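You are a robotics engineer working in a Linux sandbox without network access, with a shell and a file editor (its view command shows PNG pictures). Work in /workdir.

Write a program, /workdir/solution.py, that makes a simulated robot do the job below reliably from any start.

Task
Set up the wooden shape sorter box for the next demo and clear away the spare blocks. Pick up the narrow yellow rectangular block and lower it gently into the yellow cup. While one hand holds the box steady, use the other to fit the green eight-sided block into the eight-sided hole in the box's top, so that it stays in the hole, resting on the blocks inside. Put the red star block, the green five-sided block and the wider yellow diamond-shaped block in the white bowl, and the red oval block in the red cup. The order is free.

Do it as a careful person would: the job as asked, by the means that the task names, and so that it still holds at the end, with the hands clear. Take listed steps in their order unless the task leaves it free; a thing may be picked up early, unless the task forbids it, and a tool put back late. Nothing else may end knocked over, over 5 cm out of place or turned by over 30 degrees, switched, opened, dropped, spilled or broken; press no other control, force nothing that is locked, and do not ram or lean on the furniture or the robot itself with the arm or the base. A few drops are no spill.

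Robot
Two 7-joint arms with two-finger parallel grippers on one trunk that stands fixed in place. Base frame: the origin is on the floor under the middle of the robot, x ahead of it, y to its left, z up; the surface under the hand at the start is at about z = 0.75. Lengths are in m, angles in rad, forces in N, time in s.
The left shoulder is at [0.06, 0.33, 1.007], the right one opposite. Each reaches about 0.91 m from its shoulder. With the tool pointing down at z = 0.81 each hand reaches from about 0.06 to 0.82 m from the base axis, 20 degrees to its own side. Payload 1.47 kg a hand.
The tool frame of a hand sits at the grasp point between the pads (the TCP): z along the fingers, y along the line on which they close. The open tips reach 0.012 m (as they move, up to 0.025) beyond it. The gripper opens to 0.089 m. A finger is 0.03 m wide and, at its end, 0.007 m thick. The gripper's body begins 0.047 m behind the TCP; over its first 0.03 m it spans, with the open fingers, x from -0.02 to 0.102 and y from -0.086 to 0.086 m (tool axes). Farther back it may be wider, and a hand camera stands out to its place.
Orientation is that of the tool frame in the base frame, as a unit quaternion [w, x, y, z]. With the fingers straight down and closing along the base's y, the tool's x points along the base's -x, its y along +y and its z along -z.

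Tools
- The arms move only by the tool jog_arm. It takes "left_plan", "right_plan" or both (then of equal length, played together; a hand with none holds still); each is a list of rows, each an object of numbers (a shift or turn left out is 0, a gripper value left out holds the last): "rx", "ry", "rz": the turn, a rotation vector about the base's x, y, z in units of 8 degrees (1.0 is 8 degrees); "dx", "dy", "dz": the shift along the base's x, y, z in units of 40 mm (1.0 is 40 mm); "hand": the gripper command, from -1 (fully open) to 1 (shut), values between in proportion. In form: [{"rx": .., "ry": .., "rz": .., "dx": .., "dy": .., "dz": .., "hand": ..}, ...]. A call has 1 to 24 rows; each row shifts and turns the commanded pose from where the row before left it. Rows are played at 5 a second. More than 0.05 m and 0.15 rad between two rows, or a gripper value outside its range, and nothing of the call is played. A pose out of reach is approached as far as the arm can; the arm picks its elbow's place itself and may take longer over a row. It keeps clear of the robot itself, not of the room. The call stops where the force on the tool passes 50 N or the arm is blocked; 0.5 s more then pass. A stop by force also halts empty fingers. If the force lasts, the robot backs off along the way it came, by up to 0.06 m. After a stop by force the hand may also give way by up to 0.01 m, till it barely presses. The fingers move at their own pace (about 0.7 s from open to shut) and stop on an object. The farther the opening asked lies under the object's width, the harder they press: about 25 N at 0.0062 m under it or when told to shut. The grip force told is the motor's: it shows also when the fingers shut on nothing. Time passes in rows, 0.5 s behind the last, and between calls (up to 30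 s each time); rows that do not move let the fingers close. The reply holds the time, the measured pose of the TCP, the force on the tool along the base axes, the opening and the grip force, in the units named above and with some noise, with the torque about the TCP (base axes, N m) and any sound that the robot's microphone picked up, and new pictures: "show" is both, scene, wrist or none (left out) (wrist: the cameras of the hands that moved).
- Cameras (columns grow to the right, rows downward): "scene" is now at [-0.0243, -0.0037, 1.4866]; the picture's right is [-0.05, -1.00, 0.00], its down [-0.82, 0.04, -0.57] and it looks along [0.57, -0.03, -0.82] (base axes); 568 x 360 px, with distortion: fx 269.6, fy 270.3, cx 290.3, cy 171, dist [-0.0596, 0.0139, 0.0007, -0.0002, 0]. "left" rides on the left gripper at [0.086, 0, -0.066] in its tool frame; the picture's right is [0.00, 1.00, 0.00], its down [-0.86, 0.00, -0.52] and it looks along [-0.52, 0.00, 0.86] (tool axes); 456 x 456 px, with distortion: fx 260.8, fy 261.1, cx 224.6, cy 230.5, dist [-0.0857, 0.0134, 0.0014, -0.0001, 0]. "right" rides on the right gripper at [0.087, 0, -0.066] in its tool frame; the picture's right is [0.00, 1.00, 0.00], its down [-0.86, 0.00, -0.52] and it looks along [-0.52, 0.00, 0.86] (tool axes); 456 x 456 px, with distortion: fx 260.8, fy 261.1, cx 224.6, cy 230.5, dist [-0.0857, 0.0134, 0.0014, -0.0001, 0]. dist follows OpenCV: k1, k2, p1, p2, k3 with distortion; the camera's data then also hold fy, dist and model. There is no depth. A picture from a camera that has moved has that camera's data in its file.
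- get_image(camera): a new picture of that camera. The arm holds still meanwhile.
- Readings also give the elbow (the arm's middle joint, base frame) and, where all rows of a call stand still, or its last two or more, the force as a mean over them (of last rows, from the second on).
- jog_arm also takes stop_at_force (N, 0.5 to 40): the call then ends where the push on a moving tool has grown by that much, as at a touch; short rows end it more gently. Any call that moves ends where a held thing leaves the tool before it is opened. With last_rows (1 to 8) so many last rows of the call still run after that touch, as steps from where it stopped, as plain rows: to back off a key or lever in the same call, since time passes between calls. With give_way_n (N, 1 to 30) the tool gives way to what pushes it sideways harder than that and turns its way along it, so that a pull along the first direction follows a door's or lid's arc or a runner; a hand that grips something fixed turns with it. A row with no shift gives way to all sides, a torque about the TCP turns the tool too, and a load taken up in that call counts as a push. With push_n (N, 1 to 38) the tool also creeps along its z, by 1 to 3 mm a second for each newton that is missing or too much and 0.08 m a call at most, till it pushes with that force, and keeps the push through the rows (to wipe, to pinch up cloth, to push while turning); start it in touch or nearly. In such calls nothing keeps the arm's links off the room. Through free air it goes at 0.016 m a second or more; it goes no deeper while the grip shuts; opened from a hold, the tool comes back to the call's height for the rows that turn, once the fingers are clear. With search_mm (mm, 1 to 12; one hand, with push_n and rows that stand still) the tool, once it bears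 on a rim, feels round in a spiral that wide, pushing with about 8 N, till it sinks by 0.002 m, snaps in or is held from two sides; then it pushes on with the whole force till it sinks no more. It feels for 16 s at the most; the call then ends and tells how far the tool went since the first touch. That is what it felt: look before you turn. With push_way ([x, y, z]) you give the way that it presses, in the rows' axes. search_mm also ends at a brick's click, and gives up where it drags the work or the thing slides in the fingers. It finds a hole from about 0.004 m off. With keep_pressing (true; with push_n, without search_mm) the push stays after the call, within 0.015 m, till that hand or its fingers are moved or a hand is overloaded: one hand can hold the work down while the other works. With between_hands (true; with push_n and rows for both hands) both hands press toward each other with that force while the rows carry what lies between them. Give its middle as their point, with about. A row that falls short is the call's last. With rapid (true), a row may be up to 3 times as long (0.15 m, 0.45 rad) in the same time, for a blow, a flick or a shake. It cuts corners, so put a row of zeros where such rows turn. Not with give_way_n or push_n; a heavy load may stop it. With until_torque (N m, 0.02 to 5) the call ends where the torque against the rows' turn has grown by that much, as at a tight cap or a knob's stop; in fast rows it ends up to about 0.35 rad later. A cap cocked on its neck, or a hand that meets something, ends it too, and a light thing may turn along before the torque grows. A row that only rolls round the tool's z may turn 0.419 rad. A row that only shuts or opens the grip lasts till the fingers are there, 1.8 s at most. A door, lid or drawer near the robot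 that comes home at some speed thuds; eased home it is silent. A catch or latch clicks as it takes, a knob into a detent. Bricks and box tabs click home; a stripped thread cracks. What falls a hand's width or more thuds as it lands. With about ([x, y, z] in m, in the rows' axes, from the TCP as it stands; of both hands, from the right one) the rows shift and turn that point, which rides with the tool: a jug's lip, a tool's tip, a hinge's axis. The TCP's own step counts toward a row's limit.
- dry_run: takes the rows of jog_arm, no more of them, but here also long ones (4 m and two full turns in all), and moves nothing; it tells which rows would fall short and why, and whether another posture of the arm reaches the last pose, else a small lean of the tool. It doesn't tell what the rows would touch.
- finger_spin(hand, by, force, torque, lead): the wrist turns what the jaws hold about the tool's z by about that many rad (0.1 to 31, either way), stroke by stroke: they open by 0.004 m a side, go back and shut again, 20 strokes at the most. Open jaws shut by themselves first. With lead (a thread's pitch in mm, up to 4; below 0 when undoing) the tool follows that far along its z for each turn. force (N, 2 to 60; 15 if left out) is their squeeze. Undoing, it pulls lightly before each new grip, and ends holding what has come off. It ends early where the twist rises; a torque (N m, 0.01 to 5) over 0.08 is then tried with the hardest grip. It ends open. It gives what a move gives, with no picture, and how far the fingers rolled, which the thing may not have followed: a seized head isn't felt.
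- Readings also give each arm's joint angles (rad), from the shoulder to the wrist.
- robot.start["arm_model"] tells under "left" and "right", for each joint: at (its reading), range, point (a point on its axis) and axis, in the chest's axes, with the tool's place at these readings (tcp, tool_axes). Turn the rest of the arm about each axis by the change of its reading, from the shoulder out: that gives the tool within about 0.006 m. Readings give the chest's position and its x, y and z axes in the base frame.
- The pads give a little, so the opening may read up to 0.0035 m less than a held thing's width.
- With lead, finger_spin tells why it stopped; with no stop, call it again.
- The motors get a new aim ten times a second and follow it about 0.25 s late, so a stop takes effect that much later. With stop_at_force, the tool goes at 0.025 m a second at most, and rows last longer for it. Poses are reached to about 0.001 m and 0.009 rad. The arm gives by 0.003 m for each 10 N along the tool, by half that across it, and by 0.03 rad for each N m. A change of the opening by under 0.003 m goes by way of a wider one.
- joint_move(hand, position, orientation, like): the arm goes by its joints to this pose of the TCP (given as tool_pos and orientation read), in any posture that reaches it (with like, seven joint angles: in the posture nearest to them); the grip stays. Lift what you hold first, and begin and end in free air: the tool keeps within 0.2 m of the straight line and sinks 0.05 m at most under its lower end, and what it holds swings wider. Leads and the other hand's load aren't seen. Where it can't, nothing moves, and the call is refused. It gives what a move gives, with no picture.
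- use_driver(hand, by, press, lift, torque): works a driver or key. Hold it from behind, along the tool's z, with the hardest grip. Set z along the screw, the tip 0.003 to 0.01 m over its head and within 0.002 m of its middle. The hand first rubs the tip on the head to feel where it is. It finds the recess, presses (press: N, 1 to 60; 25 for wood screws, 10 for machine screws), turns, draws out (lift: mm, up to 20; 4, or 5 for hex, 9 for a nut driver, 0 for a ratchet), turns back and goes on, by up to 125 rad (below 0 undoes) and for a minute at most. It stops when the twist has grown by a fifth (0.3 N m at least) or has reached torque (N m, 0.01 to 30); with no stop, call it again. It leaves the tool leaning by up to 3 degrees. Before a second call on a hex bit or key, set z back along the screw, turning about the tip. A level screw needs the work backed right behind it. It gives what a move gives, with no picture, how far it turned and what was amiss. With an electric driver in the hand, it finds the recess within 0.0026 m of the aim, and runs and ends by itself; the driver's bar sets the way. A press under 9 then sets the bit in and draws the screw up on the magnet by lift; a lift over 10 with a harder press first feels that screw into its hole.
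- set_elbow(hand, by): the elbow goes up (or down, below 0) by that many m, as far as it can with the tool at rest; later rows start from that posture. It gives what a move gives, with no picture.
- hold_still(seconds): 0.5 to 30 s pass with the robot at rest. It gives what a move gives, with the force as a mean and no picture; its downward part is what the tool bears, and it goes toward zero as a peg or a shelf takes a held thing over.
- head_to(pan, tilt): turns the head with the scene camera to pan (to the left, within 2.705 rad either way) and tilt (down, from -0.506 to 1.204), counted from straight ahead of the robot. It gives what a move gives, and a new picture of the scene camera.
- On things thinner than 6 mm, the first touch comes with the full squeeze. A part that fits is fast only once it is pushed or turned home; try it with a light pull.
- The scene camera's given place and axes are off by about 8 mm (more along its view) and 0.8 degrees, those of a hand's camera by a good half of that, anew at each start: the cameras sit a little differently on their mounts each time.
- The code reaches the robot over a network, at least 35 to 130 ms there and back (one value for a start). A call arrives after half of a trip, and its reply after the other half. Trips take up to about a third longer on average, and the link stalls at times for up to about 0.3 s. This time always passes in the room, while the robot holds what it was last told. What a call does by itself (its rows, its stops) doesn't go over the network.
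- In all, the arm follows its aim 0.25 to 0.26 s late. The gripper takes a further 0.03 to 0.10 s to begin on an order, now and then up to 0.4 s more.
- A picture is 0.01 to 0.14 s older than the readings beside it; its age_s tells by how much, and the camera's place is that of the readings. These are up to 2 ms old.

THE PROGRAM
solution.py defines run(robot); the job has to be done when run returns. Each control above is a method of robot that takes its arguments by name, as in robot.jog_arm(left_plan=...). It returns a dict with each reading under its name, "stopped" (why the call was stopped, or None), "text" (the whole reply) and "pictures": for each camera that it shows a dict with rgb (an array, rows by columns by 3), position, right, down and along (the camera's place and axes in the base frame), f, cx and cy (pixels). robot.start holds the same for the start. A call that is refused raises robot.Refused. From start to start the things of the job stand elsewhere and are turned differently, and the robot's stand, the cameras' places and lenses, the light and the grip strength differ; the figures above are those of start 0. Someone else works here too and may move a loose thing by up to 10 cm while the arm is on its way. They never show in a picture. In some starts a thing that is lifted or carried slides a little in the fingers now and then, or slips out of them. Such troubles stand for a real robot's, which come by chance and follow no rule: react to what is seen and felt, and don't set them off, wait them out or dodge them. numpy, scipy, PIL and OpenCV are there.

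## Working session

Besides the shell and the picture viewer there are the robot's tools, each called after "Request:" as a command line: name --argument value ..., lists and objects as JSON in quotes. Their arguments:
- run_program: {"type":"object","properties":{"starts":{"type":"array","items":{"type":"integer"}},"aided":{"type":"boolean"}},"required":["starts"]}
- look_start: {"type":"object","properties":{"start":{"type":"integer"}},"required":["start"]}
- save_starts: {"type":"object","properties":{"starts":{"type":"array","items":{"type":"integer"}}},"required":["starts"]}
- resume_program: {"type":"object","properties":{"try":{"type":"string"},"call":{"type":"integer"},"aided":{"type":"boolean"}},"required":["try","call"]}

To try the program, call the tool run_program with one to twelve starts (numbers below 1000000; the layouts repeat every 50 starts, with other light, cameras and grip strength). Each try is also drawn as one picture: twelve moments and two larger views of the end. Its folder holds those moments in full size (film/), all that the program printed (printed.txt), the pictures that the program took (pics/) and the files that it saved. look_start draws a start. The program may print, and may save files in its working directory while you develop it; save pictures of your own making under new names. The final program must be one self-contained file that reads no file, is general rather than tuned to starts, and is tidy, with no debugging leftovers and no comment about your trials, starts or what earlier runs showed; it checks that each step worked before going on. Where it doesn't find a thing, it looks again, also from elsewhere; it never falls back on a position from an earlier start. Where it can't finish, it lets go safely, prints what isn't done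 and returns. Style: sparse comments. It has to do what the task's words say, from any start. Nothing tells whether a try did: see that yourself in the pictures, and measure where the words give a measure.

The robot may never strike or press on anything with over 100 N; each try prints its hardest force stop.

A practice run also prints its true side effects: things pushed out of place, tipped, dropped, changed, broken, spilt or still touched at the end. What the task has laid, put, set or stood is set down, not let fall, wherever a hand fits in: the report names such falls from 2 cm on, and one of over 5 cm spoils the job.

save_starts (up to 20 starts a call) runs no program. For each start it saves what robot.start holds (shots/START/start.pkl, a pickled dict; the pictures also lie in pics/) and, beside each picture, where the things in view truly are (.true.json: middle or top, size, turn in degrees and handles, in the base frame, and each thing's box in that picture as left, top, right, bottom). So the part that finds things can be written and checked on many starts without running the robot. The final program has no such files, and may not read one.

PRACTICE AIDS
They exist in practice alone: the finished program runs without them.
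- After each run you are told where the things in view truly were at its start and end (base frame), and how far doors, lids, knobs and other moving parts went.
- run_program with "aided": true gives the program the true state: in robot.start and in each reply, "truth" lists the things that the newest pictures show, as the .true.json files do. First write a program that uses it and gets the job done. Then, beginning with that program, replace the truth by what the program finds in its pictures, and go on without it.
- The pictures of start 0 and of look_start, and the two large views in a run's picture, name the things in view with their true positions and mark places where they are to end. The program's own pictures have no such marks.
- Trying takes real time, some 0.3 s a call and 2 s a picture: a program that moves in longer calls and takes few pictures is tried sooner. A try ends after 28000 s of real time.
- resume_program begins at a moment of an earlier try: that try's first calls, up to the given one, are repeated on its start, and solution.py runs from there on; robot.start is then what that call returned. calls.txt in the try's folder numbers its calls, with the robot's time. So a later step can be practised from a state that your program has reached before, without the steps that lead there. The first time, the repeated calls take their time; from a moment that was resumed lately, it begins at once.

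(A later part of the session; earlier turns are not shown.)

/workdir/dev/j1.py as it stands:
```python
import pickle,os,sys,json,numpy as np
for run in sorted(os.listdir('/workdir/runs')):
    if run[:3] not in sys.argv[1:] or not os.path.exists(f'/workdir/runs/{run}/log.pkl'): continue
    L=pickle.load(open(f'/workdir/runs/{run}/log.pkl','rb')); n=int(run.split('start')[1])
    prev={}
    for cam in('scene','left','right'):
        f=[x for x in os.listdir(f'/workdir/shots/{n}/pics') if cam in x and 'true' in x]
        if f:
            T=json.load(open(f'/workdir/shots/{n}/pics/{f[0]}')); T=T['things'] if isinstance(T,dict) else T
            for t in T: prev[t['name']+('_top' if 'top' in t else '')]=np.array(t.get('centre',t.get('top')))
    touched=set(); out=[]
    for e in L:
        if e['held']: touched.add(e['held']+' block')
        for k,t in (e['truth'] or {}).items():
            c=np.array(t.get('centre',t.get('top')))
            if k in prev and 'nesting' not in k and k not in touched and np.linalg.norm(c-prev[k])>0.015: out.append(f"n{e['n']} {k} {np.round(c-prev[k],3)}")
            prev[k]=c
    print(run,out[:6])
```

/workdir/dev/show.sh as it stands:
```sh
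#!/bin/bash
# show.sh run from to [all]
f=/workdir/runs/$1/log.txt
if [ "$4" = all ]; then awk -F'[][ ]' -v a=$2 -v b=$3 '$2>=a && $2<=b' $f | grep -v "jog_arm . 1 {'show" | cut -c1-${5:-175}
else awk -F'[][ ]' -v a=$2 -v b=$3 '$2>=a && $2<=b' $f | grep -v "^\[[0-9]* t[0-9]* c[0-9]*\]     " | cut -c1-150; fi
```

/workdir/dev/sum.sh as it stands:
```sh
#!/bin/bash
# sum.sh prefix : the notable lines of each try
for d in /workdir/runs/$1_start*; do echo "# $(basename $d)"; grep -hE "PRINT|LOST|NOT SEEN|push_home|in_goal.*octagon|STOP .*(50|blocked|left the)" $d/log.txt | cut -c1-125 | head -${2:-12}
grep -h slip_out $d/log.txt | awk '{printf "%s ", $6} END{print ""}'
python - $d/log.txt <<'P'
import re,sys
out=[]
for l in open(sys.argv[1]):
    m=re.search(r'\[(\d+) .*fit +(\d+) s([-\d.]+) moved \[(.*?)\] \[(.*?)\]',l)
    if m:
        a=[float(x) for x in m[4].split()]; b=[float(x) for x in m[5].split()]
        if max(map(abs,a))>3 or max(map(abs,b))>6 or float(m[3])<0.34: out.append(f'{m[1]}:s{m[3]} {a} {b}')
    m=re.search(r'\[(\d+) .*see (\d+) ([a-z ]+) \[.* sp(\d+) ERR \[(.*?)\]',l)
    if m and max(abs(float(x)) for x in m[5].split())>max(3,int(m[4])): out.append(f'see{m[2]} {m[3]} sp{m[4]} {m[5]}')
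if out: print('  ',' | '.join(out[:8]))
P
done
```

Request:
run_program --starts '[21,22,23,24,25,26,27,28,29,30]' --aided true

```text
start 21: the program ran to its end; ended at 401 s after 213 calls; force stops 0; side effects: none; picture: runs/018_start21/film.png
truly, at the start (base frame, m): rectangle block middle [0.554, 0.15, 0.913], turned -138.0 degrees; cup yellow top [0.765, -0.131, 0.754], turned 64.0 degrees; shape sorter box middle [0.603, 0.163, 0.821], turned -122.0 degrees; octagon block middle [0.529, 0.312, 0.77], turned 26.0 degrees; octagon hole top [0.591, 0.203, 0.886], turned -122.0 degrees; star block middle [0.464, 0.015, 0.77], turned -110.0 degrees; bowl top [0.445, -0.24, 0.757], turned 88.0 degrees; pentagon block middle [0.635, -0.286, 0.77], turned 39.0 degrees; diamond block middle [0.448, -0.109, 0.77], turned 179.0 degrees; oval block middle [0.415, 0.117, 0.77], turned 137.0 degrees; cup red top [0.587, -0.132, 0.754], turned 179.0 degrees; bowl middle [0.445, -0.24, 0.778], turned 88.0 degrees; clover block middle [0.583, 0.206, 0.839], turned -32.0 degrees; parallelogram block middle [0.551, 0.161, 0.779], turned -118.0 degrees; nesting cup middle [0.587, -0.132, 0.781], turned 179.0 degrees; sliding lid middle [0.636, 0.214, 0.829], slid to -0.0 (shut 0.0, open 0.12)
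truly, at the end (base frame, m): rectangle block middle [0.771, -0.127, 0.774], turned -60.0 degrees; cup yellow top [0.767, -0.129, 0.754], turned 63.0 degrees; shape sorter box middle [0.603, 0.163, 0.821], turned -122.0 degrees; octagon block middle [0.591, 0.202, 0.876], turned -32.0 degrees; octagon hole top [0.591, 0.203, 0.886], turned -122.0 degrees; star block middle [0.457, -0.223, 0.783], turned -50.0 degrees; bowl top [0.446, -0.246, 0.757], turned 85.0 degrees; pentagon block middle [0.472, -0.259, 0.786], turned -21.0 degrees; diamond block middle [0.431, -0.251, 0.777], turned 139.0 degrees; oval block middle [0.586, -0.129, 0.774], turned -151.0 degrees; round peg middle [0.467, -0.49, 0.784], turned -90.0 degrees; square peg middle [0.467, -0.54, 0.784], turned -90.0 degrees; hexagonal peg middle [0.467, -0.59, 0.784], turned -90.0 degrees; sorting tray middle [0.432, -0.55, 0.762], turned -90.0 degrees; bowl middle [0.446, -0.246, 0.778], turned 85.0 degrees
truly, parts that move: sliding lid slides from 0 (shut) to 120 (open) mm: -0 at the start, -0 to -0 on the way, -0 at the end

start 22: the program ran to its end; ended at 428 s after 215 calls; force stops 0; side effects: none; picture: runs/018_start22/film.png
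truly, at the start (base frame, m): rectangle block middle [0.552, 0.081, 0.913], turned -57.0 degrees; cup yellow top [0.713, -0.061, 0.754], turned -90.0 degrees; shape sorter box middle [0.547, 0.132, 0.821], turned -41.0 degrees; octagon block middle [0.38, 0.087, 0.77], turned -59.0 degrees; octagon hole top [0.505, 0.126, 0.886], turned -41.0 degrees; star block middle [0.445, -0.169, 0.77], turned 35.0 degrees; bowl top [0.405, -0.385, 0.757], turned 20.0 degrees; pentagon block middle [0.46, -0.107, 0.77], turned -10.0 degrees; diamond block middle [0.549, -0.091, 0.77], turned -85.0 degrees; oval block middle [0.675, -0.225, 0.77], turned 109.0 degrees; cup red top [0.624, -0.373, 0.754], turned -88.0 degrees; clover block middle [0.501, 0.119, 0.839], turned 49.0 degrees; sliding lid middle [0.501, 0.172, 0.829], slid to -0.0 (shut 0.0, open 0.12); hexagon block middle [0.501, 0.119, 0.805], turned -41.0 degrees; square block middle [0.501, 0.119, 0.774], turned -41.0 degrees; parallelogram block middle [0.541, 0.081, 0.779], turned -37.0 degrees
truly, at the end (base frame, m): rectangle block middle [0.713, -0.061, 0.774], turned -75.0 degrees; cup yellow top [0.713, -0.061, 0.754], turned -90.0 degrees; shape sorter box middle [0.547, 0.132, 0.821], turned -41.0 degrees; octagon block middle [0.506, 0.127, 0.876], turned 4.0 degrees; octagon hole top [0.505, 0.126, 0.886], turned -41.0 degrees; star block middle [0.382, -0.385, 0.784], turned 12.0 degrees; bowl top [0.403, -0.378, 0.757], turned 17.0 degrees; pentagon block middle [0.393, -0.349, 0.786], turned 46.0 degrees; diamond block middle [0.418, -0.383, 0.777], turned -136.0 degrees; oval block middle [0.623, -0.374, 0.774], turned 90.0 degrees; bowl middle [0.403, -0.378, 0.778], turned 17.0 degrees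; round peg middle [0.485, -0.628, 0.784], turned -90.0 degrees; square peg middle [0.485, -0.678, 0.784], turned -90.0 degrees; sorting tray middle [0.45, -0.688, 0.762], turned -90.0 degrees; hexagonal peg middle [0.485, -0.728, 0.784], turned -90.0 degrees
truly, parts that move: sliding lid slides from 0 (shut) to 120 (open) mm: -0 at the start, -0 to -0 on the way, -0 at the end
179 octagon: it did not go into the hole.
191 octagon: the box or the block has moved.

start 23: the program ran to its end; ended at 530 s after 276 calls; force stops 0; side effects: none; picture: runs/018_start23/film.png
truly, at the start (base frame, m): rectangle block middle [0.678, 0.145, 0.913], turned -107.0 degrees; cup yellow top [0.806, -0.081, 0.754], turned -175.0 degrees; shape sorter box middle [0.714, 0.181, 0.821], turned -91.0 degrees; octagon block middle [0.429, 0.276, 0.77], turned 72.0 degrees; octagon hole top [0.683, 0.209, 0.886], turned -91.0 degrees; star block middle [0.391, 0.016, 0.77], turned 68.0 degrees; bowl top [0.423, -0.19, 0.757], turned 178.0 degrees; pentagon block middle [0.478, -0.08, 0.77], turned 28.0 degrees; diamond block middle [0.533, 0.084, 0.77], turned 154.0 degrees; oval block middle [0.666, -0.097, 0.77], turned 21.0 degrees; bowl middle [0.423, -0.19, 0.778], turned 178.0 degrees
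truly, at the end (base frame, m): rectangle block middle [0.805, -0.083, 0.774], turned -76.0 degrees; cup yellow top [0.806, -0.081, 0.754], turned -175.0 degrees; shape sorter box middle [0.714, 0.181, 0.821], turned -91.0 degrees; octagon block middle [0.684, 0.209, 0.876], turned 179.0 degrees; octagon hole top [0.683, 0.209, 0.886], turned -91.0 degrees; star block middle [0.409, -0.209, 0.782], turned 84.0 degrees; bowl top [0.416, -0.187, 0.757], turned 176.0 degrees; pentagon block middle [0.39, -0.175, 0.786], turned -19.0 degrees; diamond block middle [0.427, -0.176, 0.777], turned 149.0 degrees; oval block middle [0.663, -0.305, 0.774], turned -90.0 degrees; round peg middle [0.582, -0.54, 0.784], turned -90.0 degrees; square peg middle [0.582, -0.59, 0.784], turned -90.0 degrees; sorting tray middle [0.547, -0.6, 0.762], turned -90.0 degrees
truly, parts that move: sliding lid slides from 0 (shut) to 120 (open) mm: -0 at the start, -0 to -0 on the way, -0 at the end; controller turret turns from 0 (shut) to -50 (open) degrees: 0 at the start, 0 to 0 on the way, 0 at the end
159 pentagon: there is no room to set it down.
193 pentagon: there is no room to set it down.

start 24: the program ran to its end; ended at 440 s after 232 calls; force stops 0; side effects: none; picture: runs/018_start24/film.png
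truly, at the start (base frame, m): rectangle block middle [0.676, 0.201, 0.913], turned 106.0 degrees; cup yellow top [0.78, -0.121, 0.754], turned -81.0 degrees; shape sorter box middle [0.666, 0.151, 0.821], turned 122.0 degrees; octagon block middle [0.422, 0.151, 0.77], turned 89.0 degrees; octagon hole top [0.707, 0.144, 0.886], turned 122.0 degrees; star block middle [0.604, -0.115, 0.77], turned 4.0 degrees; bowl top [0.436, -0.337, 0.757], turned -96.0 degrees; pentagon block middle [0.607, -0.233, 0.77], turned 83.0 degrees; diamond block middle [0.451, -0.14, 0.77], turned -119.0 degrees; oval block middle [0.604, 0.005, 0.77], turned 74.0 degrees; cup red top [0.665, -0.447, 0.754], turned -53.0 degrees; bowl middle [0.436, -0.337, 0.778], turned -96.0 degrees
truly, at the end (base frame, m): rectangle block middle [0.782, -0.122, 0.774], turned 89.0 degrees; cup yellow top [0.781, -0.122, 0.754], turned -81.0 degrees; shape sorter box middle [0.666, 0.151, 0.821], turned 122.0 degrees; octagon block middle [0.707, 0.144, 0.876], turned 167.0 degrees; octagon hole top [0.707, 0.144, 0.886], turned 122.0 degrees; star block middle [0.46, -0.342, 0.781], turned -29.0 degrees; bowl top [0.443, -0.335, 0.757], turned -97.0 degrees; pentagon block middle [0.455, -0.306, 0.788], turned 16.0 degrees; diamond block middle [0.426, -0.333, 0.778], turned -119.0 degrees; oval block middle [0.664, -0.447, 0.774], turned 59.0 degrees; cup red top [0.665, -0.447, 0.754], turned -53.0 degrees; round peg middle [0.497, -0.54, 0.784], turned -90.0 degrees; square peg middle [0.497, -0.59, 0.784], turned -90.0 degrees; bowl middle [0.443, -0.335, 0.778], turned -97.0 degrees; sorting tray middle [0.462, -0.6, 0.762], turned -90.0 degrees; hexagonal peg middle [0.497, -0.64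, 0.784], turned -90.0 degrees
truly, parts that move: sliding lid slides from 0 (shut) to 120 (open) mm: -0 at the start, -0 to -0 on the way, -0 at the end

start 25: the program ran to its end; ended at 360 s after 192 calls; force stops 0; side effects: none; picture: runs/018_start25/film.png
truly, at the start (base frame, m): rectangle block middle [0.401, 0.044, 0.913], turned -142.0 degrees; cup yellow top [0.714, 0.076, 0.754], turned -130.0 degrees; shape sorter box middle [0.451, 0.053, 0.821], turned -126.0 degrees; octagon block middle [0.611, 0.108, 0.77], turned -15.0 degrees; octagon hole top [0.442, 0.094, 0.886], turned -126.0 degrees; star block middle [0.642, -0.063, 0.77], turned -142.0 degrees; bowl top [0.548, -0.41, 0.757], turned 1.0 degrees; pentagon block middle [0.798, -0.343, 0.77], turned 32.0 degrees; diamond block middle [0.479, -0.11, 0.77], turned -13.0 degrees; oval block middle [0.523, -0.282, 0.77], turned 98.0 degrees; cup red top [0.687, -0.301, 0.754], turned -141.0 degrees; clover block middle [0.434, 0.098, 0.839], turned -36.0 degrees; sliding lid middle [0.487, 0.102, 0.829], slid to -0.0 (shut 0.0, open 0.12); hexagon block middle [0.434, 0.098, 0.805], turned -126.0 degrees; bowl middle [0.548, -0.41, 0.778], turned 1.0 degrees; trapezoid block middle [0.507, 0.058, 0.779], turned 54.0 degrees
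truly, at the end (base frame, m): rectangle block middle [0.716, 0.076, 0.774], turned -90.0 degrees; cup yellow top [0.714, 0.076, 0.754], turned -130.0 degrees; shape sorter box middle [0.449, 0.052, 0.821], turned -124.0 degrees; octagon block middle [0.437, 0.092, 0.876], turned -34.0 degrees; octagon hole top [0.439, 0.093, 0.886], turned -124.0 degrees; star block middle [0.54, -0.383, 0.783], turned 92.0 degrees; bowl top [0.545, -0.407, 0.757], turned 2.0 degrees; pentagon block middle [0.516, -0.407, 0.786], turned 21.0 degrees; diamond block middle [0.554, -0.42, 0.778], turned 22.0 degrees; oval block middle [0.685, -0.301, 0.774], turned 92.0 degrees; round peg middle [0.535, -0.633, 0.784], turned -90.0 degrees; bowl middle [0.545, -0.407, 0.778], turned 2.0 degrees; square peg middle [0.535, -0.683, 0.784], turned -90.0 degrees
truly, parts that move: sliding lid slides from 0 (shut) to 120 (open) mm: -0 at the start, -0 to -0 on the way, -0 at the end

start 26: the program ran to its end; ended at 346 s after 181 calls; force stops 0; side effects: none; picture: runs/018_start26/film.png
truly, at the start (base frame, m): rectangle block middle [0.476, 0.073, 0.913], turned 69.0 degrees; cup yellow top [0.714, 0.018, 0.754], turned 11.0 degrees; shape sorter box middle [0.438, 0.039, 0.821], turned 85.0 degrees; octagon block middle [0.359, 0.163, 0.77], turned 175.0 degrees; octagon hole top [0.467, 0.009, 0.886], turned 85.0 degrees; star block middle [0.357, -0.173, 0.77], turned -58.0 degrees; bowl top [0.502, -0.323, 0.757], turned 137.0 degrees; pentagon block middle [0.356, -0.236, 0.77], turned 9.0 degrees; diamond block middle [0.572, -0.019, 0.77], turned 96.0 degrees; oval block middle [0.551, -0.099, 0.77], turned -67.0 degrees; cup red top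 [0.669, -0.191, 0.754], turned -36.0 degrees; sliding lid middle [0.433, -0.022, 0.829], slid to -0.0 (shut 0.0, open 0.12); clover block middle [0.476, 0.009, 0.839], turned 175.0 degrees; hexagon block middle [0.476, 0.009, 0.805], turned 85.0 degrees; trapezoid block middle [0.393, 0.005, 0.779], turned -95.0 degrees; bowl middle [0.502, -0.323, 0.778], turned 137.0 degrees
truly, at the end (base frame, m): rectangle block middle [0.713, 0.017, 0.774], turned 46.0 degrees; cup yellow top [0.713, 0.018, 0.754], turned 12.0 degrees; shape sorter box middle [0.438, 0.039, 0.821], turned 85.0 degrees; octagon block middle [0.466, 0.009, 0.876], turned 85.0 degrees; octagon hole top [0.467, 0.009, 0.886], turned 85.0 degrees; star block middle [0.477, -0.338, 0.782], turned -95.0 degrees; bowl top [0.498, -0.329, 0.757], turned 140.0 degrees; pentagon block middle [0.514, -0.355, 0.787], turned -89.0 degrees; diamond block middle [0.51, -0.319, 0.777], turned 157.0 degrees; oval block middle [0.667, -0.19, 0.774], turned -90.0 degrees; cup red top [0.669, -0.191, 0.754], turned -36.0 degrees; round peg middle [0.485, -0.56, 0.784], turned -90.0 degrees; square peg middle [0.485, -0.61, 0.784], turned -90.0 degrees; sorting tray middle [0.45, -0.62, 0.762], turned -90.0 degrees; hexagonal peg middle [0.485, -0.66, 0.784], turned -90.0 degrees; bowl middle [0.498, -0.329, 0.778], turned 140.0 degrees
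truly, parts that move: sliding lid slides from 0 (shut) to 120 (open) mm: -0 at the start, -0 to -0 on the way, -0 at the end

start 27: the program ran to its end; ended at 377 s after 194 calls; force stops 0; side effects: none; picture: runs/018_start27/film.png
truly, at the start (base frame, m): rectangle block middle [0.484, 0.091, 0.913], turned -65.0 degrees; cup yellow top [0.676, 0.099, 0.754], turned 63.0 degrees; shape sorter box middle [0.487, 0.142, 0.821], turned -50.0 degrees; octagon block middle [0.289, 0.223, 0.77], turned 84.0 degrees; octagon hole top [0.445, 0.143, 0.886], turned -50.0 degrees; star block middle [0.34, -0.084, 0.77], turned -87.0 degrees; bowl top [0.461, -0.329, 0.757], turned 71.0 degrees; pentagon block middle [0.366, -0.159, 0.77], turned -141.0 degrees; diamond block middle [0.295, -0.418, 0.77], turned 55.0 degrees; oval block middle [0.628, 0.01, 0.77], turned 115.0 degrees; cup red top [0.652, -0.194, 0.754], turned 66.0 degrees; clover block middle [0.44, 0.136, 0.839], turned 40.0 degrees; sliding lid middle [0.448, 0.189, 0.829], slid to -0.0 (shut 0.0, open 0.12); hexagon block middle [0.44, 0.136, 0.805], turned -50.0 degrees; square block middle [0.44, 0.136, 0.774], turned -50.0 degrees; parallelogram block middle [0.474, 0.092, 0.779], turned -46.0 degrees
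truly, at the end (base frame, m): rectangle block middle [0.675, 0.099, 0.774], turned -105.0 degrees; cup yellow top [0.676, 0.099, 0.754], turned 63.0 degrees; shape sorter box middle [0.487, 0.142, 0.821], turned -50.0 degrees; octagon block middle [0.446, 0.142, 0.876], turned -3.0 degrees; octagon hole top [0.445, 0.143, 0.886], turned -50.0 degrees; star block middle [0.449, -0.321, 0.781], turned -168.0 degrees; bowl top [0.468, -0.326, 0.757], turned 72.0 degrees; pentagon block middle [0.487, -0.308, 0.786], turned -157.0 degrees; diamond block middle [0.476, -0.341, 0.779], turned 8.0 degrees; oval block middle [0.653, -0.192, 0.774], turned 121.0 degrees; round peg middle [0.373, -0.59, 0.784], turned -90.0 degrees; square peg middle [0.373, -0.64, 0.784], turned -90.0 degrees; sorting tray middle [0.338, -0.65, 0.762], turned -90.0 degrees; hexagonal peg middle [0.373, -0.69, 0.784], turned -90.0 degrees; bowl middle [0.468, -0.326, 0.778], turned 72.0 degrees; sliding lid middle [0.448, 0.189, 0.829], slid to -0.0 (shut 0.0, open 0.12)
truly, parts that move: sliding lid slides from 0 (shut) to 120 (open) mm: -0 at the start, -0 to -0 on the way, -0 at the end
79 diamond: the other arm is in the way.

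start 28: the program ran to its end; ended at 366 s after 186 calls; force stops 0; side effects: none; picture: runs/018_start28/film.png
truly, at the start (base frame, m): rectangle block middle [0.635, 0.143, 0.913], turned 44.0 degrees; cup yellow top [0.567, -0.229, 0.754], turned 19.0 degrees; shape sorter box middle [0.586, 0.128, 0.821], turned 60.0 degrees; octagon block middle [0.414, 0.19, 0.77], turned -43.0 degrees; octagon hole top [0.6, 0.088, 0.886], turned 60.0 degrees; star block middle [0.34, -0.027, 0.77], turned -100.0 degrees; bowl top [0.424, -0.166, 0.757], turned -7.0 degrees; pentagon block middle [0.748, -0.125, 0.77], turned 95.0 degrees; diamond block middle [0.369, 0.051, 0.77], turned -159.0 degrees; oval block middle [0.55, -0.07, 0.77], turned 50.0 degrees; cup red top [0.688, -0.388, 0.754], turned 149.0 degrees; sliding lid middle [0.556, 0.075, 0.829], slid to -0.0 (shut 0.0, open 0.12); clover block middle [0.608, 0.085, 0.839], turned 150.0 degrees; trapezoid block middle [0.531, 0.116, 0.779], turned -120.0 degrees; hexagon block middle [0.608, 0.085, 0.805], turned 60.0 degrees; bowl middle [0.424, -0.166, 0.778], turned -7.0 degrees
truly, at the end (base frame, m): rectangle block middle [0.565, -0.232, 0.774], turned 45.0 degrees; cup yellow top [0.566, -0.231, 0.754], turned 18.0 degrees; shape sorter box middle [0.586, 0.128, 0.821], turned 60.0 degrees; octagon block middle [0.599, 0.089, 0.876], turned -75.0 degrees; octagon hole top [0.6, 0.088, 0.886], turned 60.0 degrees; star block middle [0.421, -0.19, 0.782], turned -122.0 degrees; bowl top [0.419, -0.169, 0.757], turned -6.0 degrees; pentagon block middle [0.387, -0.172, 0.788], turned 119.0 degrees; diamond block middle [0.425, -0.154, 0.777], turned 178.0 degrees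; oval block middle [0.687, -0.388, 0.774], turned 60.0 degrees; round peg middle [0.526, -0.54, 0.784], turned -90.0 degrees; square peg middle [0.526, -0.59, 0.784], turned -90.0 degrees; sorting tray middle [0.491, -0.6, 0.762], turned -90.0 degrees; hexagonal peg middle [0.526, -0.64, 0.784], turned -90.0 degrees
truly, parts that move: sliding lid slides from 0 (shut) to 120 (open) mm: -0 at the start, -0 to -0 on the way, -0 at the end

start 29: the program ran to its end; ended at 366 s after 187 calls; force stops 0; side effects: none; picture: runs/018_start29/film.png
truly, at the start (base frame, m): rectangle block middle [0.476, 0.064, 0.913], turned -20.0 degrees; cup yellow top [0.687, 0.154, 0.754], turned 156.0 degrees; shape sorter box middle [0.442, 0.101, 0.821], turned -4.0 degrees; octagon block middle [0.357, 0.237, 0.77], turned 59.0 degrees; octagon hole top [0.412, 0.071, 0.886], turned -4.0 degrees; star block middle [0.291, -0.04, 0.77], turned 106.0 degrees; bowl top [0.459, -0.359, 0.757], turned 73.0 degrees; pentagon block middle [0.347, -0.218, 0.77], turned 56.0 degrees; diamond block middle [0.301, -0.311, 0.77], turned 137.0 degrees; oval block middle [0.491, -0.051, 0.77], turned 81.0 degrees; clover block middle [0.413, 0.063, 0.839], turned 86.0 degrees; hexagon block middle [0.413, 0.063, 0.805], turned -4.0 degrees; sliding lid middle [0.381, 0.105, 0.829], slid to -0.0 (shut 0.0, open 0.12); square block middle [0.413, 0.063, 0.774], turned -4.0 degrees; parallelogram block middle [0.468, 0.057, 0.779], turned 0.0 degrees; bowl middle [0.459, -0.359, 0.778], turned 73.0 degrees
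truly, at the end (base frame, m): rectangle block middle [0.686, 0.155, 0.774], turned 75.0 degrees; cup yellow top [0.687, 0.154, 0.754], turned 156.0 degrees; shape sorter box middle [0.442, 0.101, 0.821], turned -4.0 degrees; octagon block middle [0.413, 0.072, 0.876], turned -94.0 degrees; octagon hole top [0.412, 0.071, 0.886], turned -4.0 degrees; star block middle [0.464, -0.381, 0.782], turned -163.0 degrees; bowl top [0.462, -0.36, 0.757], turned 70.0 degrees; pentagon block middle [0.492, -0.349, 0.792], turned 60.0 degrees; diamond block middle [0.455, -0.347, 0.778], turned 166.0 degrees; oval block middle [0.605, -0.139, 0.774], turned 104.0 degrees; cup red top [0.604, -0.139, 0.754], turned 121.0 degrees; round peg middle [0.435, -0.507, 0.784], turned -90.0 degrees; square peg middle [0.435, -0.557, 0.784], turned -90.0 degrees; hexagonal peg middle [0.435, -0.607, 0.784], turned -90.0 degrees; sorting tray middle [0.4, -0.567, 0.762], turned -90.0 degrees; bowl middle [0.462, -0.36, 0.778], turned 70.0 degrees
truly, parts that move: sliding lid slides from 0 (shut) to 120 (open) mm: -0 at the start, -0 to -0 on the way, -0 at the end

start 30: the program ran to its end; ended at 350 s after 180 calls; force stops 0; side effects: none; picture: runs/018_start30/film.png
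truly, at the start (base frame, m): rectangle block middle [0.561, 0.191, 0.913], turned 89.0 degrees; cup yellow top [0.708, -0.061, 0.754], turned -128.0 degrees; shape sorter box middle [0.537, 0.146, 0.821], turned 105.0 degrees; octagon block middle [0.286, 0.026, 0.77], turned 76.0 degrees; octagon hole top [0.575, 0.127, 0.886], turned 105.0 degrees; star block middle [0.391, 0.001, 0.77], turned -113.0 degrees; bowl top [0.566, -0.449, 0.757], turned 166.0 degrees; pentagon block middle [0.387, -0.332, 0.77], turned 71.0 degrees; diamond block middle [0.565, -0.211, 0.77], turned -13.0 degrees; oval block middle [0.52, -0.128, 0.77], turned 34.0 degrees; cup red top [0.459, -0.244, 0.754], turned 158.0 degrees; sliding lid middle [0.553, 0.087, 0.829], slid to -0.0 (shut 0.0, open 0.12); clover block middle [0.583, 0.131, 0.839], turned -165.0 degrees; triangle block middle [0.487, 0.169, 0.779], turned 139.0 degrees; trapezoid block middle [0.506, 0.099, 0.779], turned -75.0 degrees; hexagon block middle [0.583, 0.131, 0.805], turned 105.0 degrees
truly, at the end (base frame, m): rectangle block middle [0.71, -0.063, 0.774], turned 45.0 degrees; cup yellow top [0.708, -0.062, 0.754], turned -128.0 degrees; shape sorter box middle [0.537, 0.146, 0.821], turned 105.0 degrees; octagon block middle [0.574, 0.128, 0.876], turned 15.0 degrees; octagon hole top [0.575, 0.127, 0.886], turned 105.0 degrees; star block middle [0.559, -0.478, 0.783], turned 98.0 degrees; bowl top [0.56, -0.453, 0.757], turned 167.0 degrees; pentagon block middle [0.532, -0.445, 0.786], turned 53.0 degrees; diamond block middle [0.57, -0.441, 0.777], turned -17.0 degrees; oval block middle [0.459, -0.246, 0.774], turned 14.0 degrees; cup red top [0.459, -0.244, 0.754], turned 158.0 degrees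; round peg middle [0.435, -0.627, 0.784], turned -90.0 degrees; square peg middle [0.435, -0.677, 0.784], turned -90.0 degrees; sorting tray middle [0.4, -0.687, 0.762], turned -90.0 degrees; hexagonal peg middle [0.435, -0.727, 0.784], turned -90.0 degrees; bowl middle [0.56, -0.453, 0.778], turned 167.0 degrees
truly, parts that move: sliding lid slides from 0 (shut) to 120 (open) mm: -0 at the start, -0 to -0 on the way, -0 at the end
```

```bash
cd /workdir; dev/sum.sh 018 8; cd dev; python j1.py 018 | grep -v "\[\]"; cd ..; dev/show.sh 018_start22 160 215 all 150 | grep -v " see .*\(cup\|bowl\)" | sed 's/ J \[.*el [0-9.]*//' | head -90
```

```text
# 018_start21
[209 t389 c66]  in_goal 51 octagon [0.593 0.204 0.877] s0.73 sp4 ERR [1.9 2.2 1. ] -0 tilt 0/3
s0.97 s0.27 s0.94 s0.52 
   111:s0.24 [-1.4, -0.3, 1.9] [-0.4, -0.0, -0.7]
# 018_start22
[179 t342 c60] PRINT octagon: it did not go into the hole.
[191 t372 c63] PRINT octagon: the box or the block has moved.
[211 t415 c65]  in_goal 53 octagon [0.504 0.125 0.877] s0.44 sp4 ERR [-2.3 -1.8  1. ] -0 tilt 0/2
s0.92 s0.64 s0.90 s0.55 
   see0 oval sp12 -223.5   50.9    0.  | 33:s0.33 [1.2, -0.2, -1.4] [0.1, -0.4, -0.9] | see38 box sp6 -7.6 -2.1  0.5 | 158:s0.45 [-3.1, 2.1, 2.9] [-0.2, 1.4, 0.2] | see41 red cup sp13 -1.9 23.  | see42 yellow cup sp9 -3.   9.2 | see44 yellow cup sp9 -4.7 10.1 | see45 yellow cup sp8 -5.1 10.9
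# 018_start23
[159 t316 c63] PRINT pentagon: there is no room to set it down.
[193 t375 c67] PRINT pentagon: there is no room to set it down.
[271 t516 c81]  in_goal 66 octagon [0.685 0.209 0.877] s0.76 sp4 ERR [0.5 0.1 1. ] -0 tilt 0/3
s0.96 s0.60 s0.86 s0.48 
   see0 bowl sp12  3.7 16.  | 225:s0.64 [-0.2, -1.0, 3.7] [0.8, -2.3, -0.2] | 254:s0.63 [-2.0, 0.4, 4.0] [-0.4, 0.9, -0.1]
# 018_start24
[228 t428 c64]  in_goal 56 octagon [0.707 0.144 0.877] s0.66 sp4 ERR [-0.4 -0.3  1. ] -0 tilt 0/2
s0.97 s0.66 s0.93 s0.55 
# 018_start25
[188 t349 c62]  in_goal 48 octagon [0.438 0.093 0.877] s0.58 sp3 ERR [0.6 1.3 1. ] -0 tilt 0/1
s0.96 s0.57 s1.01 s0.55 
   60:s0.54 [-0.7, -0.1, 4.6] [1.1, 2.8, -1.1] | 112:s0.69 [-3.6, 0.1, -0.2] [-0.3, 1.5, -0.2]
# 018_start26
[178 t335 c57]  in_goal 46 octagon [0.467 0.009 0.877] s0.70 sp3 ERR [ 0.7 -0.   1. ] 0 tilt 0/0
s0.91 s0.59 s0.92 s0.54 
# 018_start27
[79 t166 c35] PRINT diamond: the other arm is in the way.
[191 t366 c66]  in_goal 48 octagon [0.446 0.143 0.877] s0.53 sp4 ERR [1.4 0.9 1. ] -3 tilt 0/3
s0.81 s0.55 s0.91 s0.57 
   see17 diamond sp10 36.8 27.3  0. 
# 018_start28
[182 t354 c66]  in_goal 46 octagon [0.601 0.089 0.88 ] s0.43 sp3 ERR [2.4 0.3 4. ] 0 tilt 0/2
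s0.85 s0.61 s0.85 s0.50 
# 018_start29
[184 t356 c58]  in_goal 46 octagon [0.412 0.072 0.877] s0.61 sp3 ERR [-0.8 -0.1  1. ] 0 tilt 0/1
s0.93 s0.55 s0.95 s0.51 
   32:s0.63 [0.5, -0.7, 3.9] [0.0, 1.5, -0.4] | 116:s0.57 [0.2, -0.3, -7.1] [-0.9, 1.1, -0.8]
# 018_start30
[177 t338 c58]  in_goal 45 octagon [0.575 0.129 0.877] s0.53 sp4 ERR [0.6 0.5 1. ] 0 tilt 0/3
s0.87 s0.66 s0.90 s0.49 
[160 t300 c57]     jog_arm l 24   pos [0.445, 0.1086, 1.0085] f [0.2, -0.9, -0.4] w 0.0337 21.3 
[161 t304 c57]     jog_arm l 16   pos [0.4952, 0.1242, 1.0085] f [0.3, 0.4, -0.1] w 0.0337 20.8 
[162 t304 c57]   fit  41 s0.66 moved [ 0.8 -1.7 -0.4] [-0.  -1.7 -0.2]
[162 t304 c57]   held octagon [0.496 0.124 0.979] s0.00 sp3 ERR [0.7 2.9 0.1] 0 tilt 2/2 [-2.765 -0.024  2.915]
[162 t304 c57]   see 41 box [0.547 0.135 0.822] s0.94 sp5 ERR [0.4 2.7 0.5] -0 tilt 0/0
[162 t304 c57]  steadying [ 0.505  0.129  0.919  1.634 -0.005  0.004] [ 0.556  0.055  0.921 -1.047 -0.375  0.65 ] 1.6
[162 t304 c57]  travel left [ 0.505  0.129  1.009  1.634 -0.005  0.004]
[163 t306 c57]     jog_arm l 2   pos [0.5049, 0.1281, 1.0087] f [-0.1, -0.4, -0.4] w 0.0337 21.0 
[164 t307 c58]   fit  42 s0.66 moved [ 0.5  0.4 -0.2] [-0.2 -0.   0. ]
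[164 t307 c58]   held octagon [0.505 0.13  0.979] s0.00 sp3 ERR [0.5 2.6 0.3] -0 tilt 0/0 [-2.765 -0.024  2.915]
[164 t307 c58]   see 42 box [0.548 0.135 0.822] s0.94 sp5 ERR [0.7 2.9 0.5] -0 tilt 0/0
[164 t307 c58]  steadying [ 0.505  0.128  0.919  1.636 -0.009  0.004] [ 0.557  0.056  0.921 -1.047 -0.375  0.65 ] 0.2
[165 t309 c58]     jog_arm r 1  {'hand': 1.0} pos [0.2795, -0.4995, 1.0993] f [0.7, -0.4, 0.0] w 0.0 12.0
[166 t310 c58]     jog_arm r 1   pos [0.2795, -0.4995, 1.0993] f [0.1, 0.3, 0.5] w 0.0 11.6 
[166 t310 c58]  travel right [ 0.557  0.056  0.946 -1.047 -0.375  0.65 ]
[167 t315 c59]     jog_arm r 22   pos [0.5557, 0.0556, 0.9461] f [1.2, 0.6, -0.3] w 0.0 12.0 
[168 t316 c59]   fit  43 s0.67 moved [-0.3 -0.2 -0.1] [ 0.2 -0.5  0.1]
[168 t316 c59]   held octagon [0.506 0.13  0.979] s0.00 sp3 ERR [0.5 3.3 0.4] -0 tilt 0/0 [-2.765 -0.024  2.915]
[168 t316 c59]   see 43 box [0.548 0.135 0.822] s0.93 sp5 ERR [0.6 2.5 0.5] -0 tilt 0/0
[168 t316 c59] == press []
[169 t320 c59]     jog_arm r 18 {'stop_at_force': 4}  pos [0.5585, 0.0554, 0.9207] f [-0.3, -0.3, 0.9] w 0.0 15.0
[169 t320 c59]       text: stopped in row 16 (right hand): the force on the tool changed by as much as was asked; the commanded pose now lies on the r
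[169 t320 c59]  lower (4, 0.002) True miss [ 1.9 -0.3  8.2 -0.4 -0.6  2.8]
[170 t322 c59]     jog_arm r 6 {'push_n': 10, 'push_way': [0, 0, -1], 'keep_pressing': True}  pos [0.5585, 0.0553, 0.9207] f [-3.5, -2.9, 9.9] w 0.0 1
[171 t323 c59]     jog_arm l 5   pos [0.5053, 0.1275, 0.9778] f [-0.3, -0.7, 0.5] w 0.0337 20.8 
[172 t324 c59]   fit  44 s0.61 moved [ 0.6 -0.1  0. ] [-0.1  0.2  0. ]
[172 t324 c59]   held octagon [0.506 0.13  0.949] s0.00 sp3 ERR [0.8 3.5 0.8] -0 tilt 0/1 [-2.765 -0.024  2.915]
[172 t324 c60]   see 44 box [0.548 0.134 0.822] s0.91 sp5 ERR [0.5 2.4 0.5] -0 tilt 0/0
[173 t326 c60]     jog_arm l 4   pos [0.5053, 0.1274, 0.9558] f [-0.3, -0.1, -0.5] w 0.0337 21.0 
[174 t326 c60]   fit  45 s0.58 moved [ 0.1 -0.2 -0.3] [-0.1  0.3 -0.6]
[174 t326 c60]   held octagon [0.505 0.129 0.927] s0.00 sp3 ERR [0.2 4.1 0.9] 0 tilt 0/1 [-2.765 -0.024  2.915]
[174 t326 c60]   see 45 box [0.547 0.134 0.822] s0.88 sp4 ERR [0.4 2.  0.5] -0 tilt 0/0
[175 t328 c60]     jog_arm l 3   pos [0.5063, 0.1268, 0.9465] f [-0.6, -0.2, -0.3] w 0.0337 20.9 
[176 t330 c60]     jog_arm l 15 {'stop_at_force': 4}  pos [0.5057, 0.1266, 0.9425] f [0.9, 0.3, -0.7] w 0.0337 21.2 J [ 0.3  0.1  0.1  2.  -0.   1.1  
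[176 t330 c60]       text: stopped in row 5 (left hand): the force on the tool changed by as much as was asked; the commanded pose now lies on the row
[177 t331 c60]     hold_still r 0 {'seconds': 0.5}  pos [0.5585, 0.0554, 0.9207] f [-3.6, -3.2, 9.9] w 0.0 15.3
[177 t331 c60]  lower (4, 0.002) True miss [ 0.3 -0.5 23.8  0.6 -2.5 -0.2]
[178 t340 c60]     jog_arm l 1 {'push_n': 8, 'push_way': [0, 0, -1], 'search_mm': 5}  pos [0.5047, 0.1331, 0.9363] f [0.0, -0.1, -0.2] w 0.0334 20.7 J
[178 t340 c60]       text: the left tool went since the first touch: [-0.0014, 0.0064, -0.0062] / stopped in row 1 (left hand): it sank and bears agai
[179 t342 c60]     hold_still r 0 {'seconds': 0.5}  pos [0.5586, 0.0554, 0.9207] f [-3.1, -1.3, 9.2] w 0.0 14.7
[179 t342 c60] PRINT octagon: it did not go into the hole.
[179 t342 c60] == regroup []
[180 t344 c60]     jog_arm l 7   pos [0.5046, 0.1325, 0.9967] f [-0.7, 0.4, -0.6] w 0.0334 20.8 
[181 t346 c60]     jog_arm r 7   pos [0.557, 0.0553, 0.9748] f [0.8, -0.2, 0.3] w 0.0 12.0 
[182 t348 c60]     hold_still r 0 {'seconds': 1.5}  pos [0.557, 0.0553, 0.9747] f [-0.2, -0.4, 0.5] w 0.0 12.5
[182 t348 c60] == fit []
[182 t348 c60]  steadying [0.504 0.129 0.919 0.057 0.004 0.008] [ 0.581  0.064  0.916 -1.047 -0.575  0.996] 3.6
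[182 t348 c60]  travel right [ 0.28 -0.5   1.1  -0.5   0.    0.  ]
[183 t353 c61]     jog_arm r 22   pos [0.2809, -0.4993, 1.0991] f [0.2, 0.0, -0.4] w 0.0 12.0 
[183 t353 c61]  travel left [0.504 0.129 1.009 0.057 0.004 0.008]
[184 t357 c61]     jog_arm l 16   pos [0.504, 0.1292, 1.0088] f [0.4, 0.5, 1.1] w 0.0334 20.8 
[185 t358 c61]   fit  46 s0.32 moved [-7.1 -0.6  0.2] [-1.  -2.3 -1.1]
[185 t358 c61]   held octagon [0.506 0.129 0.98 ] s0.00 sp3 ERR [ 5.7  0.  -1.2] 1 tilt 0/12 [-2.765 -0.024  2.915]
[185 t358 c61]   see 46 box [0.549 0.132 0.822] s0.82 sp5 ERR [ 1.6 -0.2  0.5] -0 tilt 0/0
[185 t358 c61]  steadying [0.505 0.127 0.919 0.059 0.004 0.008] [ 0.583  0.062  0.916 -1.047 -0.575  0.996] 2.1
[185 t358 c61]  travel right [ 0.583  0.062  0.941 -1.047 -0.575  0.996]
[186 t363 c61]     jog_arm r 22   pos [0.5831, 0.0616, 0.9422] f [0.7, 0.6, -0.7] w 0.0 11.5 
[187 t364 c62]   fit  47 s0.32 moved [-7.3 -0.6  0.3] [-0.9 -2.3 -0.8]
[187 t364 c62]   held octagon [0.506 0.129 0.98 ] s0.00 sp3 ERR [ 5.7  0.1 -1.4] 1 tilt 0/12 [-2.765 -0.024  2.915]
[187 t364 c62]   see 47 box [0.549 0.132 0.822] s0.82 sp5 ERR [ 1.6 -0.2  0.5] -0 tilt 0/0
[187 t364 c62] == press []
[188 t368 c62]     jog_arm r 18 {'stop_at_force': 4}  pos [0.5841, 0.0618, 0.9164] f [-0.4, -0.1, 0.3] w 0.0 14.9
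[188 t368 c62]       text: stopped in row 15 (right hand): the force on the tool changed by as much as was asked; the commanded pose now lies on the r
[188 t368 c62]  lower (4, 0.002) True miss [ 1.3 -0.3  8.   0.3 -2.3  1.7]
[189 t370 c62]     jog_arm r 6 {'push_n': 10, 'push_way': [0, 0, -1], 'keep_pressing': True}  pos [0.5842, 0.0616, 0.9162] f [-2.8, -3.4, 9.6] w 0.0 1
[190 t372 c62]     jog_arm l 5   pos [0.5048, 0.1258, 0.9767] f [0.4, -0.1, -0.4] w 0.0334 21.0 
[191 t372 c62]   fit  48 s0.34 moved [-4.3 -0.4 -1.6] [-1.  -9.1 -0.4]
[191 t372 c62]   held octagon [0.502 0.126 0.95 ] s0.00 sp3 ERR [ 1.3 -0.1  0.6] 1 tilt 9/12 [-2.765 -0.024  2.915]
[191 t372 c62]   see 48 box [0.548 0.131 0.822] s0.77 sp4 ERR [ 1.2 -0.6  0.5] -0 tilt 0/0
[191 t372 c63] PRINT octagon: the box or the block has moved.
[191 t372 c63] == regroup []
[192 t375 c63]     jog_arm l 7   pos [0.5053, 0.1259, 1.0374] f [-0.5, -0.2, 0.4] w 0.0334 20.5 
[193 t377 c63]     jog_arm r 7   pos [0.584, 0.0619, 0.9699] f [-0.7, -0.4, 0.0] w 0.0 11.7 
[194 t379 c63]     hold_still r 0 {'seconds': 1.5}  pos [0.584, 0.0619, 0.9697] f [0.5, -0.2, -0.7] w 0.0 11.8
[194 t379 c63] == fit []
[194 t379 c63]  steadying [ 0.506  0.128  0.921 -1.52   0.034 -0.161] [ 0.562  0.043  0.916 -1.047 -0.575  0.996] 4.5
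[194 t379 c63]  travel right [ 0.28 -0.5   1.1  -0.5   0.    0.  ]
[195 t384 c63]     jog_arm r 21   pos [0.2796, -0.4996, 1.0991] f [-0.2, 0.1, -0.2] w 0.0 11.9 
[195 t384 c63]  travel left [ 0.506  0.128  1.011 -1.52   0.034 -0.161]
[196 t388 c63]     jog_arm l 16   pos [0.505, 0.1269, 1.0103] f [0.6, 0.3, 0.0] w 0.0334 20.6 
[197 t389 c63]   fit  49 s0.40 moved [-0.5  1.6  0.3] [ 1.2 -1.9  1. ]
[197 t389 c63]   held octagon [0.504 0.125 0.983] s0.00 sp3 ERR [-1.8 -0.5  0.8] 0 tilt 2/4 [-2.765 -0.024  2.915]
[197 t389 c64]  steadying [ 0.508  0.128  0.921 -1.505  0.014 -0.195] [ 0.562  0.043  0.916 -1.047 -0.575  0.996] 4.2
[197 t389 c64]  travel right [ 0.562  0.043  0.941 -1.047 -0.575  0.996]
[198 t395 c64]     jog_arm r 22   pos [0.5625, 0.0426, 0.9419] f [0.1, 0.5, -0.4] w 0.0 12.3 
[199 t395 c64]   fit  50 s0.41 moved [ 1.5 -0.2 -0.9] [ 0.6  1.2 -0.3]
[199 t395 c64]   held octagon [0.504 0.124 0.984] s0.00 sp3 ERR [-1.6 -1.8  1.9] 0 tilt 2/4 [-2.765 -0.024  2.915]
[199 t395 c64] == press []
[200 t399 c64]     jog_arm r 18 {'stop_at_force': 4}  pos [0.5632, 0.043, 0.9165] f [0.0, 0.8, 0.6] w 0.0 11.7 J [-0.   0.8  0.5  1.4  0.8  1.4  1.1] 
[200 t399 c64]       text: stopped in row 15 (right hand): the force on the tool changed by as much as was asked; the commanded pose now lies on the r
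```

```bash
cd /workdir && dev/show.sh 018_start23 130 200 | grep -v " see .*\(cup\|box\|octagon\)" | cut -c1-135 | head -60; echo; dev/show.sh 018_start27 68 84 | grep -v " see .*\(cup\|box\|octagon\)" | cut -c1-135
```

```text
[130 t258 c45]  lower (5,) False miss [-0.1 -0.1  0.4 -5.3 -0.4 -6. ]
[133 t261 c46]   fit  33 s0.47 moved [-0.9 -0.1  1.2] [-0.  -0.3 -0.9]
[133 t261 c46]   held star [0.392 0.015 0.77 ] s0.00 sp3 ERR [-0.5 -0.5  0. ] 1 tilt 0/0 [-1.779  0.002  1.963]
[134 t263 c46] == set_down ['bowl']
[134 t263 c46]  travel right [ 0.408 -0.218  0.969  0.923  0.064  0.08 ]
[136 t268 c47]   fit  34 s0.55 moved [ 0.5 -0.  -1. ] [0.6 0.5 0.6]
[136 t268 c47]   held star [ 0.407 -0.215  0.943] s0.00 sp3 ERR [-0.4  0.7  1.2] 1 tilt 1/1 [-1.779  0.002  1.963]
[136 t268 c48]  travel right [ 0.408 -0.218  0.892  0.933  0.067  0.067]
[138 t271 c48]   fit  35 s0.55 moved [-0.6  0.   0.3] [-0.1 -0.2 -0.3]
[138 t271 c48]   held star [ 0.406 -0.217  0.866] s0.00 sp3 ERR [-0.8 -0.1  0.6] 0 tilt 0/1 [-1.779  0.002  1.963]
[138 t271 c48]   see 35 bowl [ 0.421 -0.187  0.778] s1.13 sp4 ERR [-0.7 -1.4]
[140 t276 c49]  lower (4,) False miss [ 0.3  1.1  0.4  3.   0.2 -1.3]
[142 t281 c49]  lower (3, 0.0015) True miss [ 0.8 -0.8  1.5  1.2  2.1  4. ]
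[145 t284 c49]  travel right [ 0.365 -0.209  0.946  0.376  0.279  0.11 ]
[147 t287 c49]   see 36 pentagon [ 0.476 -0.084  0.77 ] s0.74 sp6 ERR [-3.2 -2.4  0. ] 2 tilt 0/0
[147 t287 c49]  in_goal 36 diamond [ 0.425 -0.177  0.778] s0.97 sp5 ERR [-1.8 -0.7  0.5] 0 tilt 3/2
[147 t287 c49]  in_goal 36 star [ 0.413 -0.203  0.777] s0.59 sp5 ERR [ 2.3  5.7 -4.7] 1 tilt 5/17
[147 t287 c49] == transfer ['pentagon']
[147 t287 c49] == pick ['pentagon']
[147 t287 c56]  grasp pentagon right [ 0.476 -0.082  0.797  0.52  -0.174 -0.099] cost 14.3 direct True w 0.0342
[147 t287 c56]  travel right [ 0.476 -0.082  0.937  0.52  -0.174 -0.099]
[151 t299 c56]   see 37 bowl [ 0.418 -0.193  0.778] s0.87 sp6 ERR [-3.  -2.6]
[151 t299 c56]   see 37 pentagon [ 0.477 -0.083  0.77 ] s0.65 sp5 ERR [-1.8 -1.5  0. ] 1 tilt 0/0
[151 t299 c62]  grasp pentagon right [ 0.477 -0.081  0.797  0.503 -0.175 -0.096] cost 12.8 direct True w 0.0342
[151 t299 c62]  travel right [ 0.477 -0.081  0.827  0.503 -0.175 -0.096]
[153 t307 c62]   see 38 bowl [ 0.419 -0.192  0.778] s0.74 sp5 ERR [-2.3 -2.4]
[153 t307 c62]   see 38 pentagon [ 0.478 -0.082  0.77 ] s0.59 sp3 ERR [-0.7 -0.4  0. ] 4 tilt 0/0
[153 t307 c62]  grasp pentagon right [ 0.478 -0.08   0.797  0.562 -0.169 -0.107] cost 12.8 direct True w 0.0342
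[155 t310 c62]  lower (5,) False miss [-0.8 -1.4 -0.5 -1.9 -1.5 -3. ]
[158 t314 c63]   fit  39 s0.60 moved [ 0.5 -0.  -0.1] [ 0.7 -2.4  3.3]
[158 t314 c63]   held pentagon [ 0.478 -0.082  0.77 ] s0.00 sp3 ERR [-0.5 -0.1  0. ] 1 tilt 2/0 [-1.664  0.08   1.983]
[159 t316 c63] == set_down ['bowl']
[159 t316 c63] PRINT pentagon: there is no room to set it down.
[159 t316 c63] == regroup []
[161 t320 c63] == set_down []
[161 t320 c63]  travel right [ 0.418  0.119  0.946  1.105 -0.071 -0.144]
[163 t324 c64]   fit  40 s0.65 moved [-0.9 -0.  -0.6] [0.  2.  0.8]
[163 t324 c64]   held pentagon [0.42  0.12  0.921] s0.00 sp3 ERR [-0.5 -0.4  0.6] -1 tilt 2/3 [-1.664  0.08   1.983]
[163 t324 c64]  travel right [ 0.419  0.121  0.834  1.119 -0.087 -0.176]
[165 t327 c64]   fit  41 s0.66 moved [0.1 0.  0.2] [-0.1 -0.4 -0.1]
[165 t327 c64]   held pentagon [0.42  0.119 0.809] s0.00 sp3 ERR [-1.1 -0.1  0.6] -1 tilt 1/0 [-1.664  0.08   1.983]
[167 t330 c64]  lower (4,) False miss [ 0.1 -0.1  0.4 -4.   3.6  7.5]
[169 t333 c64]  lower (3, 0.0015) True miss [ 0.6 -0.  10.7  0.5 -3.4  0.4]
[172 t336 c64]  travel right [ 0.28 -0.5   1.1  -0.5   0.    0.  ]
[174 t343 c64]  travel left [ 0.369  0.15   0.93  -0.528  0.259 -0.151]
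[176 t348 c65]  travel left [0.28 0.5  1.1  0.5  0.   0.  ]
[177 t352 c65]  travel right [ 0.363 -0.214  0.946  0.366  0.28   0.107]
[179 t356 c65]   see 43 bowl [ 0.418 -0.19   0.778] s1.13 sp5 ERR [-2.5  0.2]
[179 t356 c65] == pick ['pentagon']
[179 t356 c65]  grasp pentagon right [ 0.42   0.122  0.797  1.047 -0.1   -0.173] cost 12.8 direct True w 0.0343
[179 t356 c65]  travel right [ 0.42   0.122  0.937  1.047 -0.1   -0.173]
[183 t362 c66]  grasp pentagon right [ 0.42   0.122  0.797  1.047 -0.1   -0.173] cost 12.8 direct True w 0.0343
[183 t362 c66]  travel right [ 0.42   0.122  0.827  1.047 -0.1   -0.173]
[185 t365 c66]   see 45 pentagon [0.42 0.12 0.77] s0.65 sp3 ERR [-1.3 -0.3  0.1] 3 tilt 0/0
[185 t365 c66]  grasp pentagon right [ 0.419  0.122  0.797  1.118 -0.088 -0.18 ] cost 12.8 direct True w 0.0343
[185 t365 c66]  travel right [ 0.419  0.122  0.827  1.118 -0.088 -0.18 ]
[187 t367 c66]   see 46 pentagon [0.421 0.12  0.77 ] s0.63 sp3 ERR [-1.  -0.4  0.1] 4 tilt 0/0
[187 t367 c66]  grasp pentagon right [ 0.42   0.122  0.797  1.13  -0.085 -0.181] cost 12.8 direct True w 0.0343
[189 t370 c67]  lower (5,) False miss [-0.3 -0.2 -1.1 -1.8 -1.8  0.1]
[192 t373 c67]   fit  47 s0.68 moved [-0.2 -1.  -0.3] [ 0.9 -0.2  2.7]

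[70 t142 c28]  slip_out z0.781 s0.91 [ 0.1 -0.6  0. ]
[70 t142 c28]  slip_out z0.791 s0.57 [ 1.  -0.1  0. ]
[71 t144 c28]  travel right [ 0.594 -0.206  0.952  0.227  0.292  0.068]
[73 t147 c29]   see 19 bowl [ 0.462 -0.326  0.778] s1.00 sp7 ERR [1.4 3.1]
[73 t147 c29]  in_goal 19 oval [ 0.653 -0.192  0.774] s0.57 sp5 ERR [-0.1  0.5  0. ] 0 tilt 0/0
[73 t147 c29] == transfer ['diamond']
[73 t147 c29] == pick ['diamond']
[73 t147 c32]  grasp diamond left [ 0.331 -0.389  0.797 -1.262  0.091 -0.286] cost 2.5 direct True w 0.0302
[73 t147 c32]  travel right [ 0.28 -0.5   1.1  -0.5   0.    0.  ]
[74 t155 c32]  travel left [ 0.331 -0.389  0.937 -1.262  0.091 -0.286]
[79 t166 c33]   see 20 bowl [ 0.458 -0.33   0.778] s0.98 sp6 ERR [-2.7 -0.8]
[79 t166 c33]   see 20 diamond [ 0.294 -0.419  0.77 ] s0.74 sp5 ERR [-0.7 -0.9  0. ] -0 tilt 0/0
[79 t166 c35]  grasp diamond left [ 0.294 -0.416  0.797 -1.5    0.03  -0.419] cost 2.8 direct True w 0.0302
[79 t166 c35]  travel left [ 0.294 -0.416  0.937 -1.5    0.03  -0.419]
[79 t166 c35] PRINT diamond: the other arm is in the way.
[79 t166 c35] == regroup []
[81 t173 c35]  travel left [0.28 0.5  1.1  0.5  0.   0.  ]
[83 t180 c35]  travel right [ 0.238 -0.398  0.93  -0.363  0.28  -0.106]
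```

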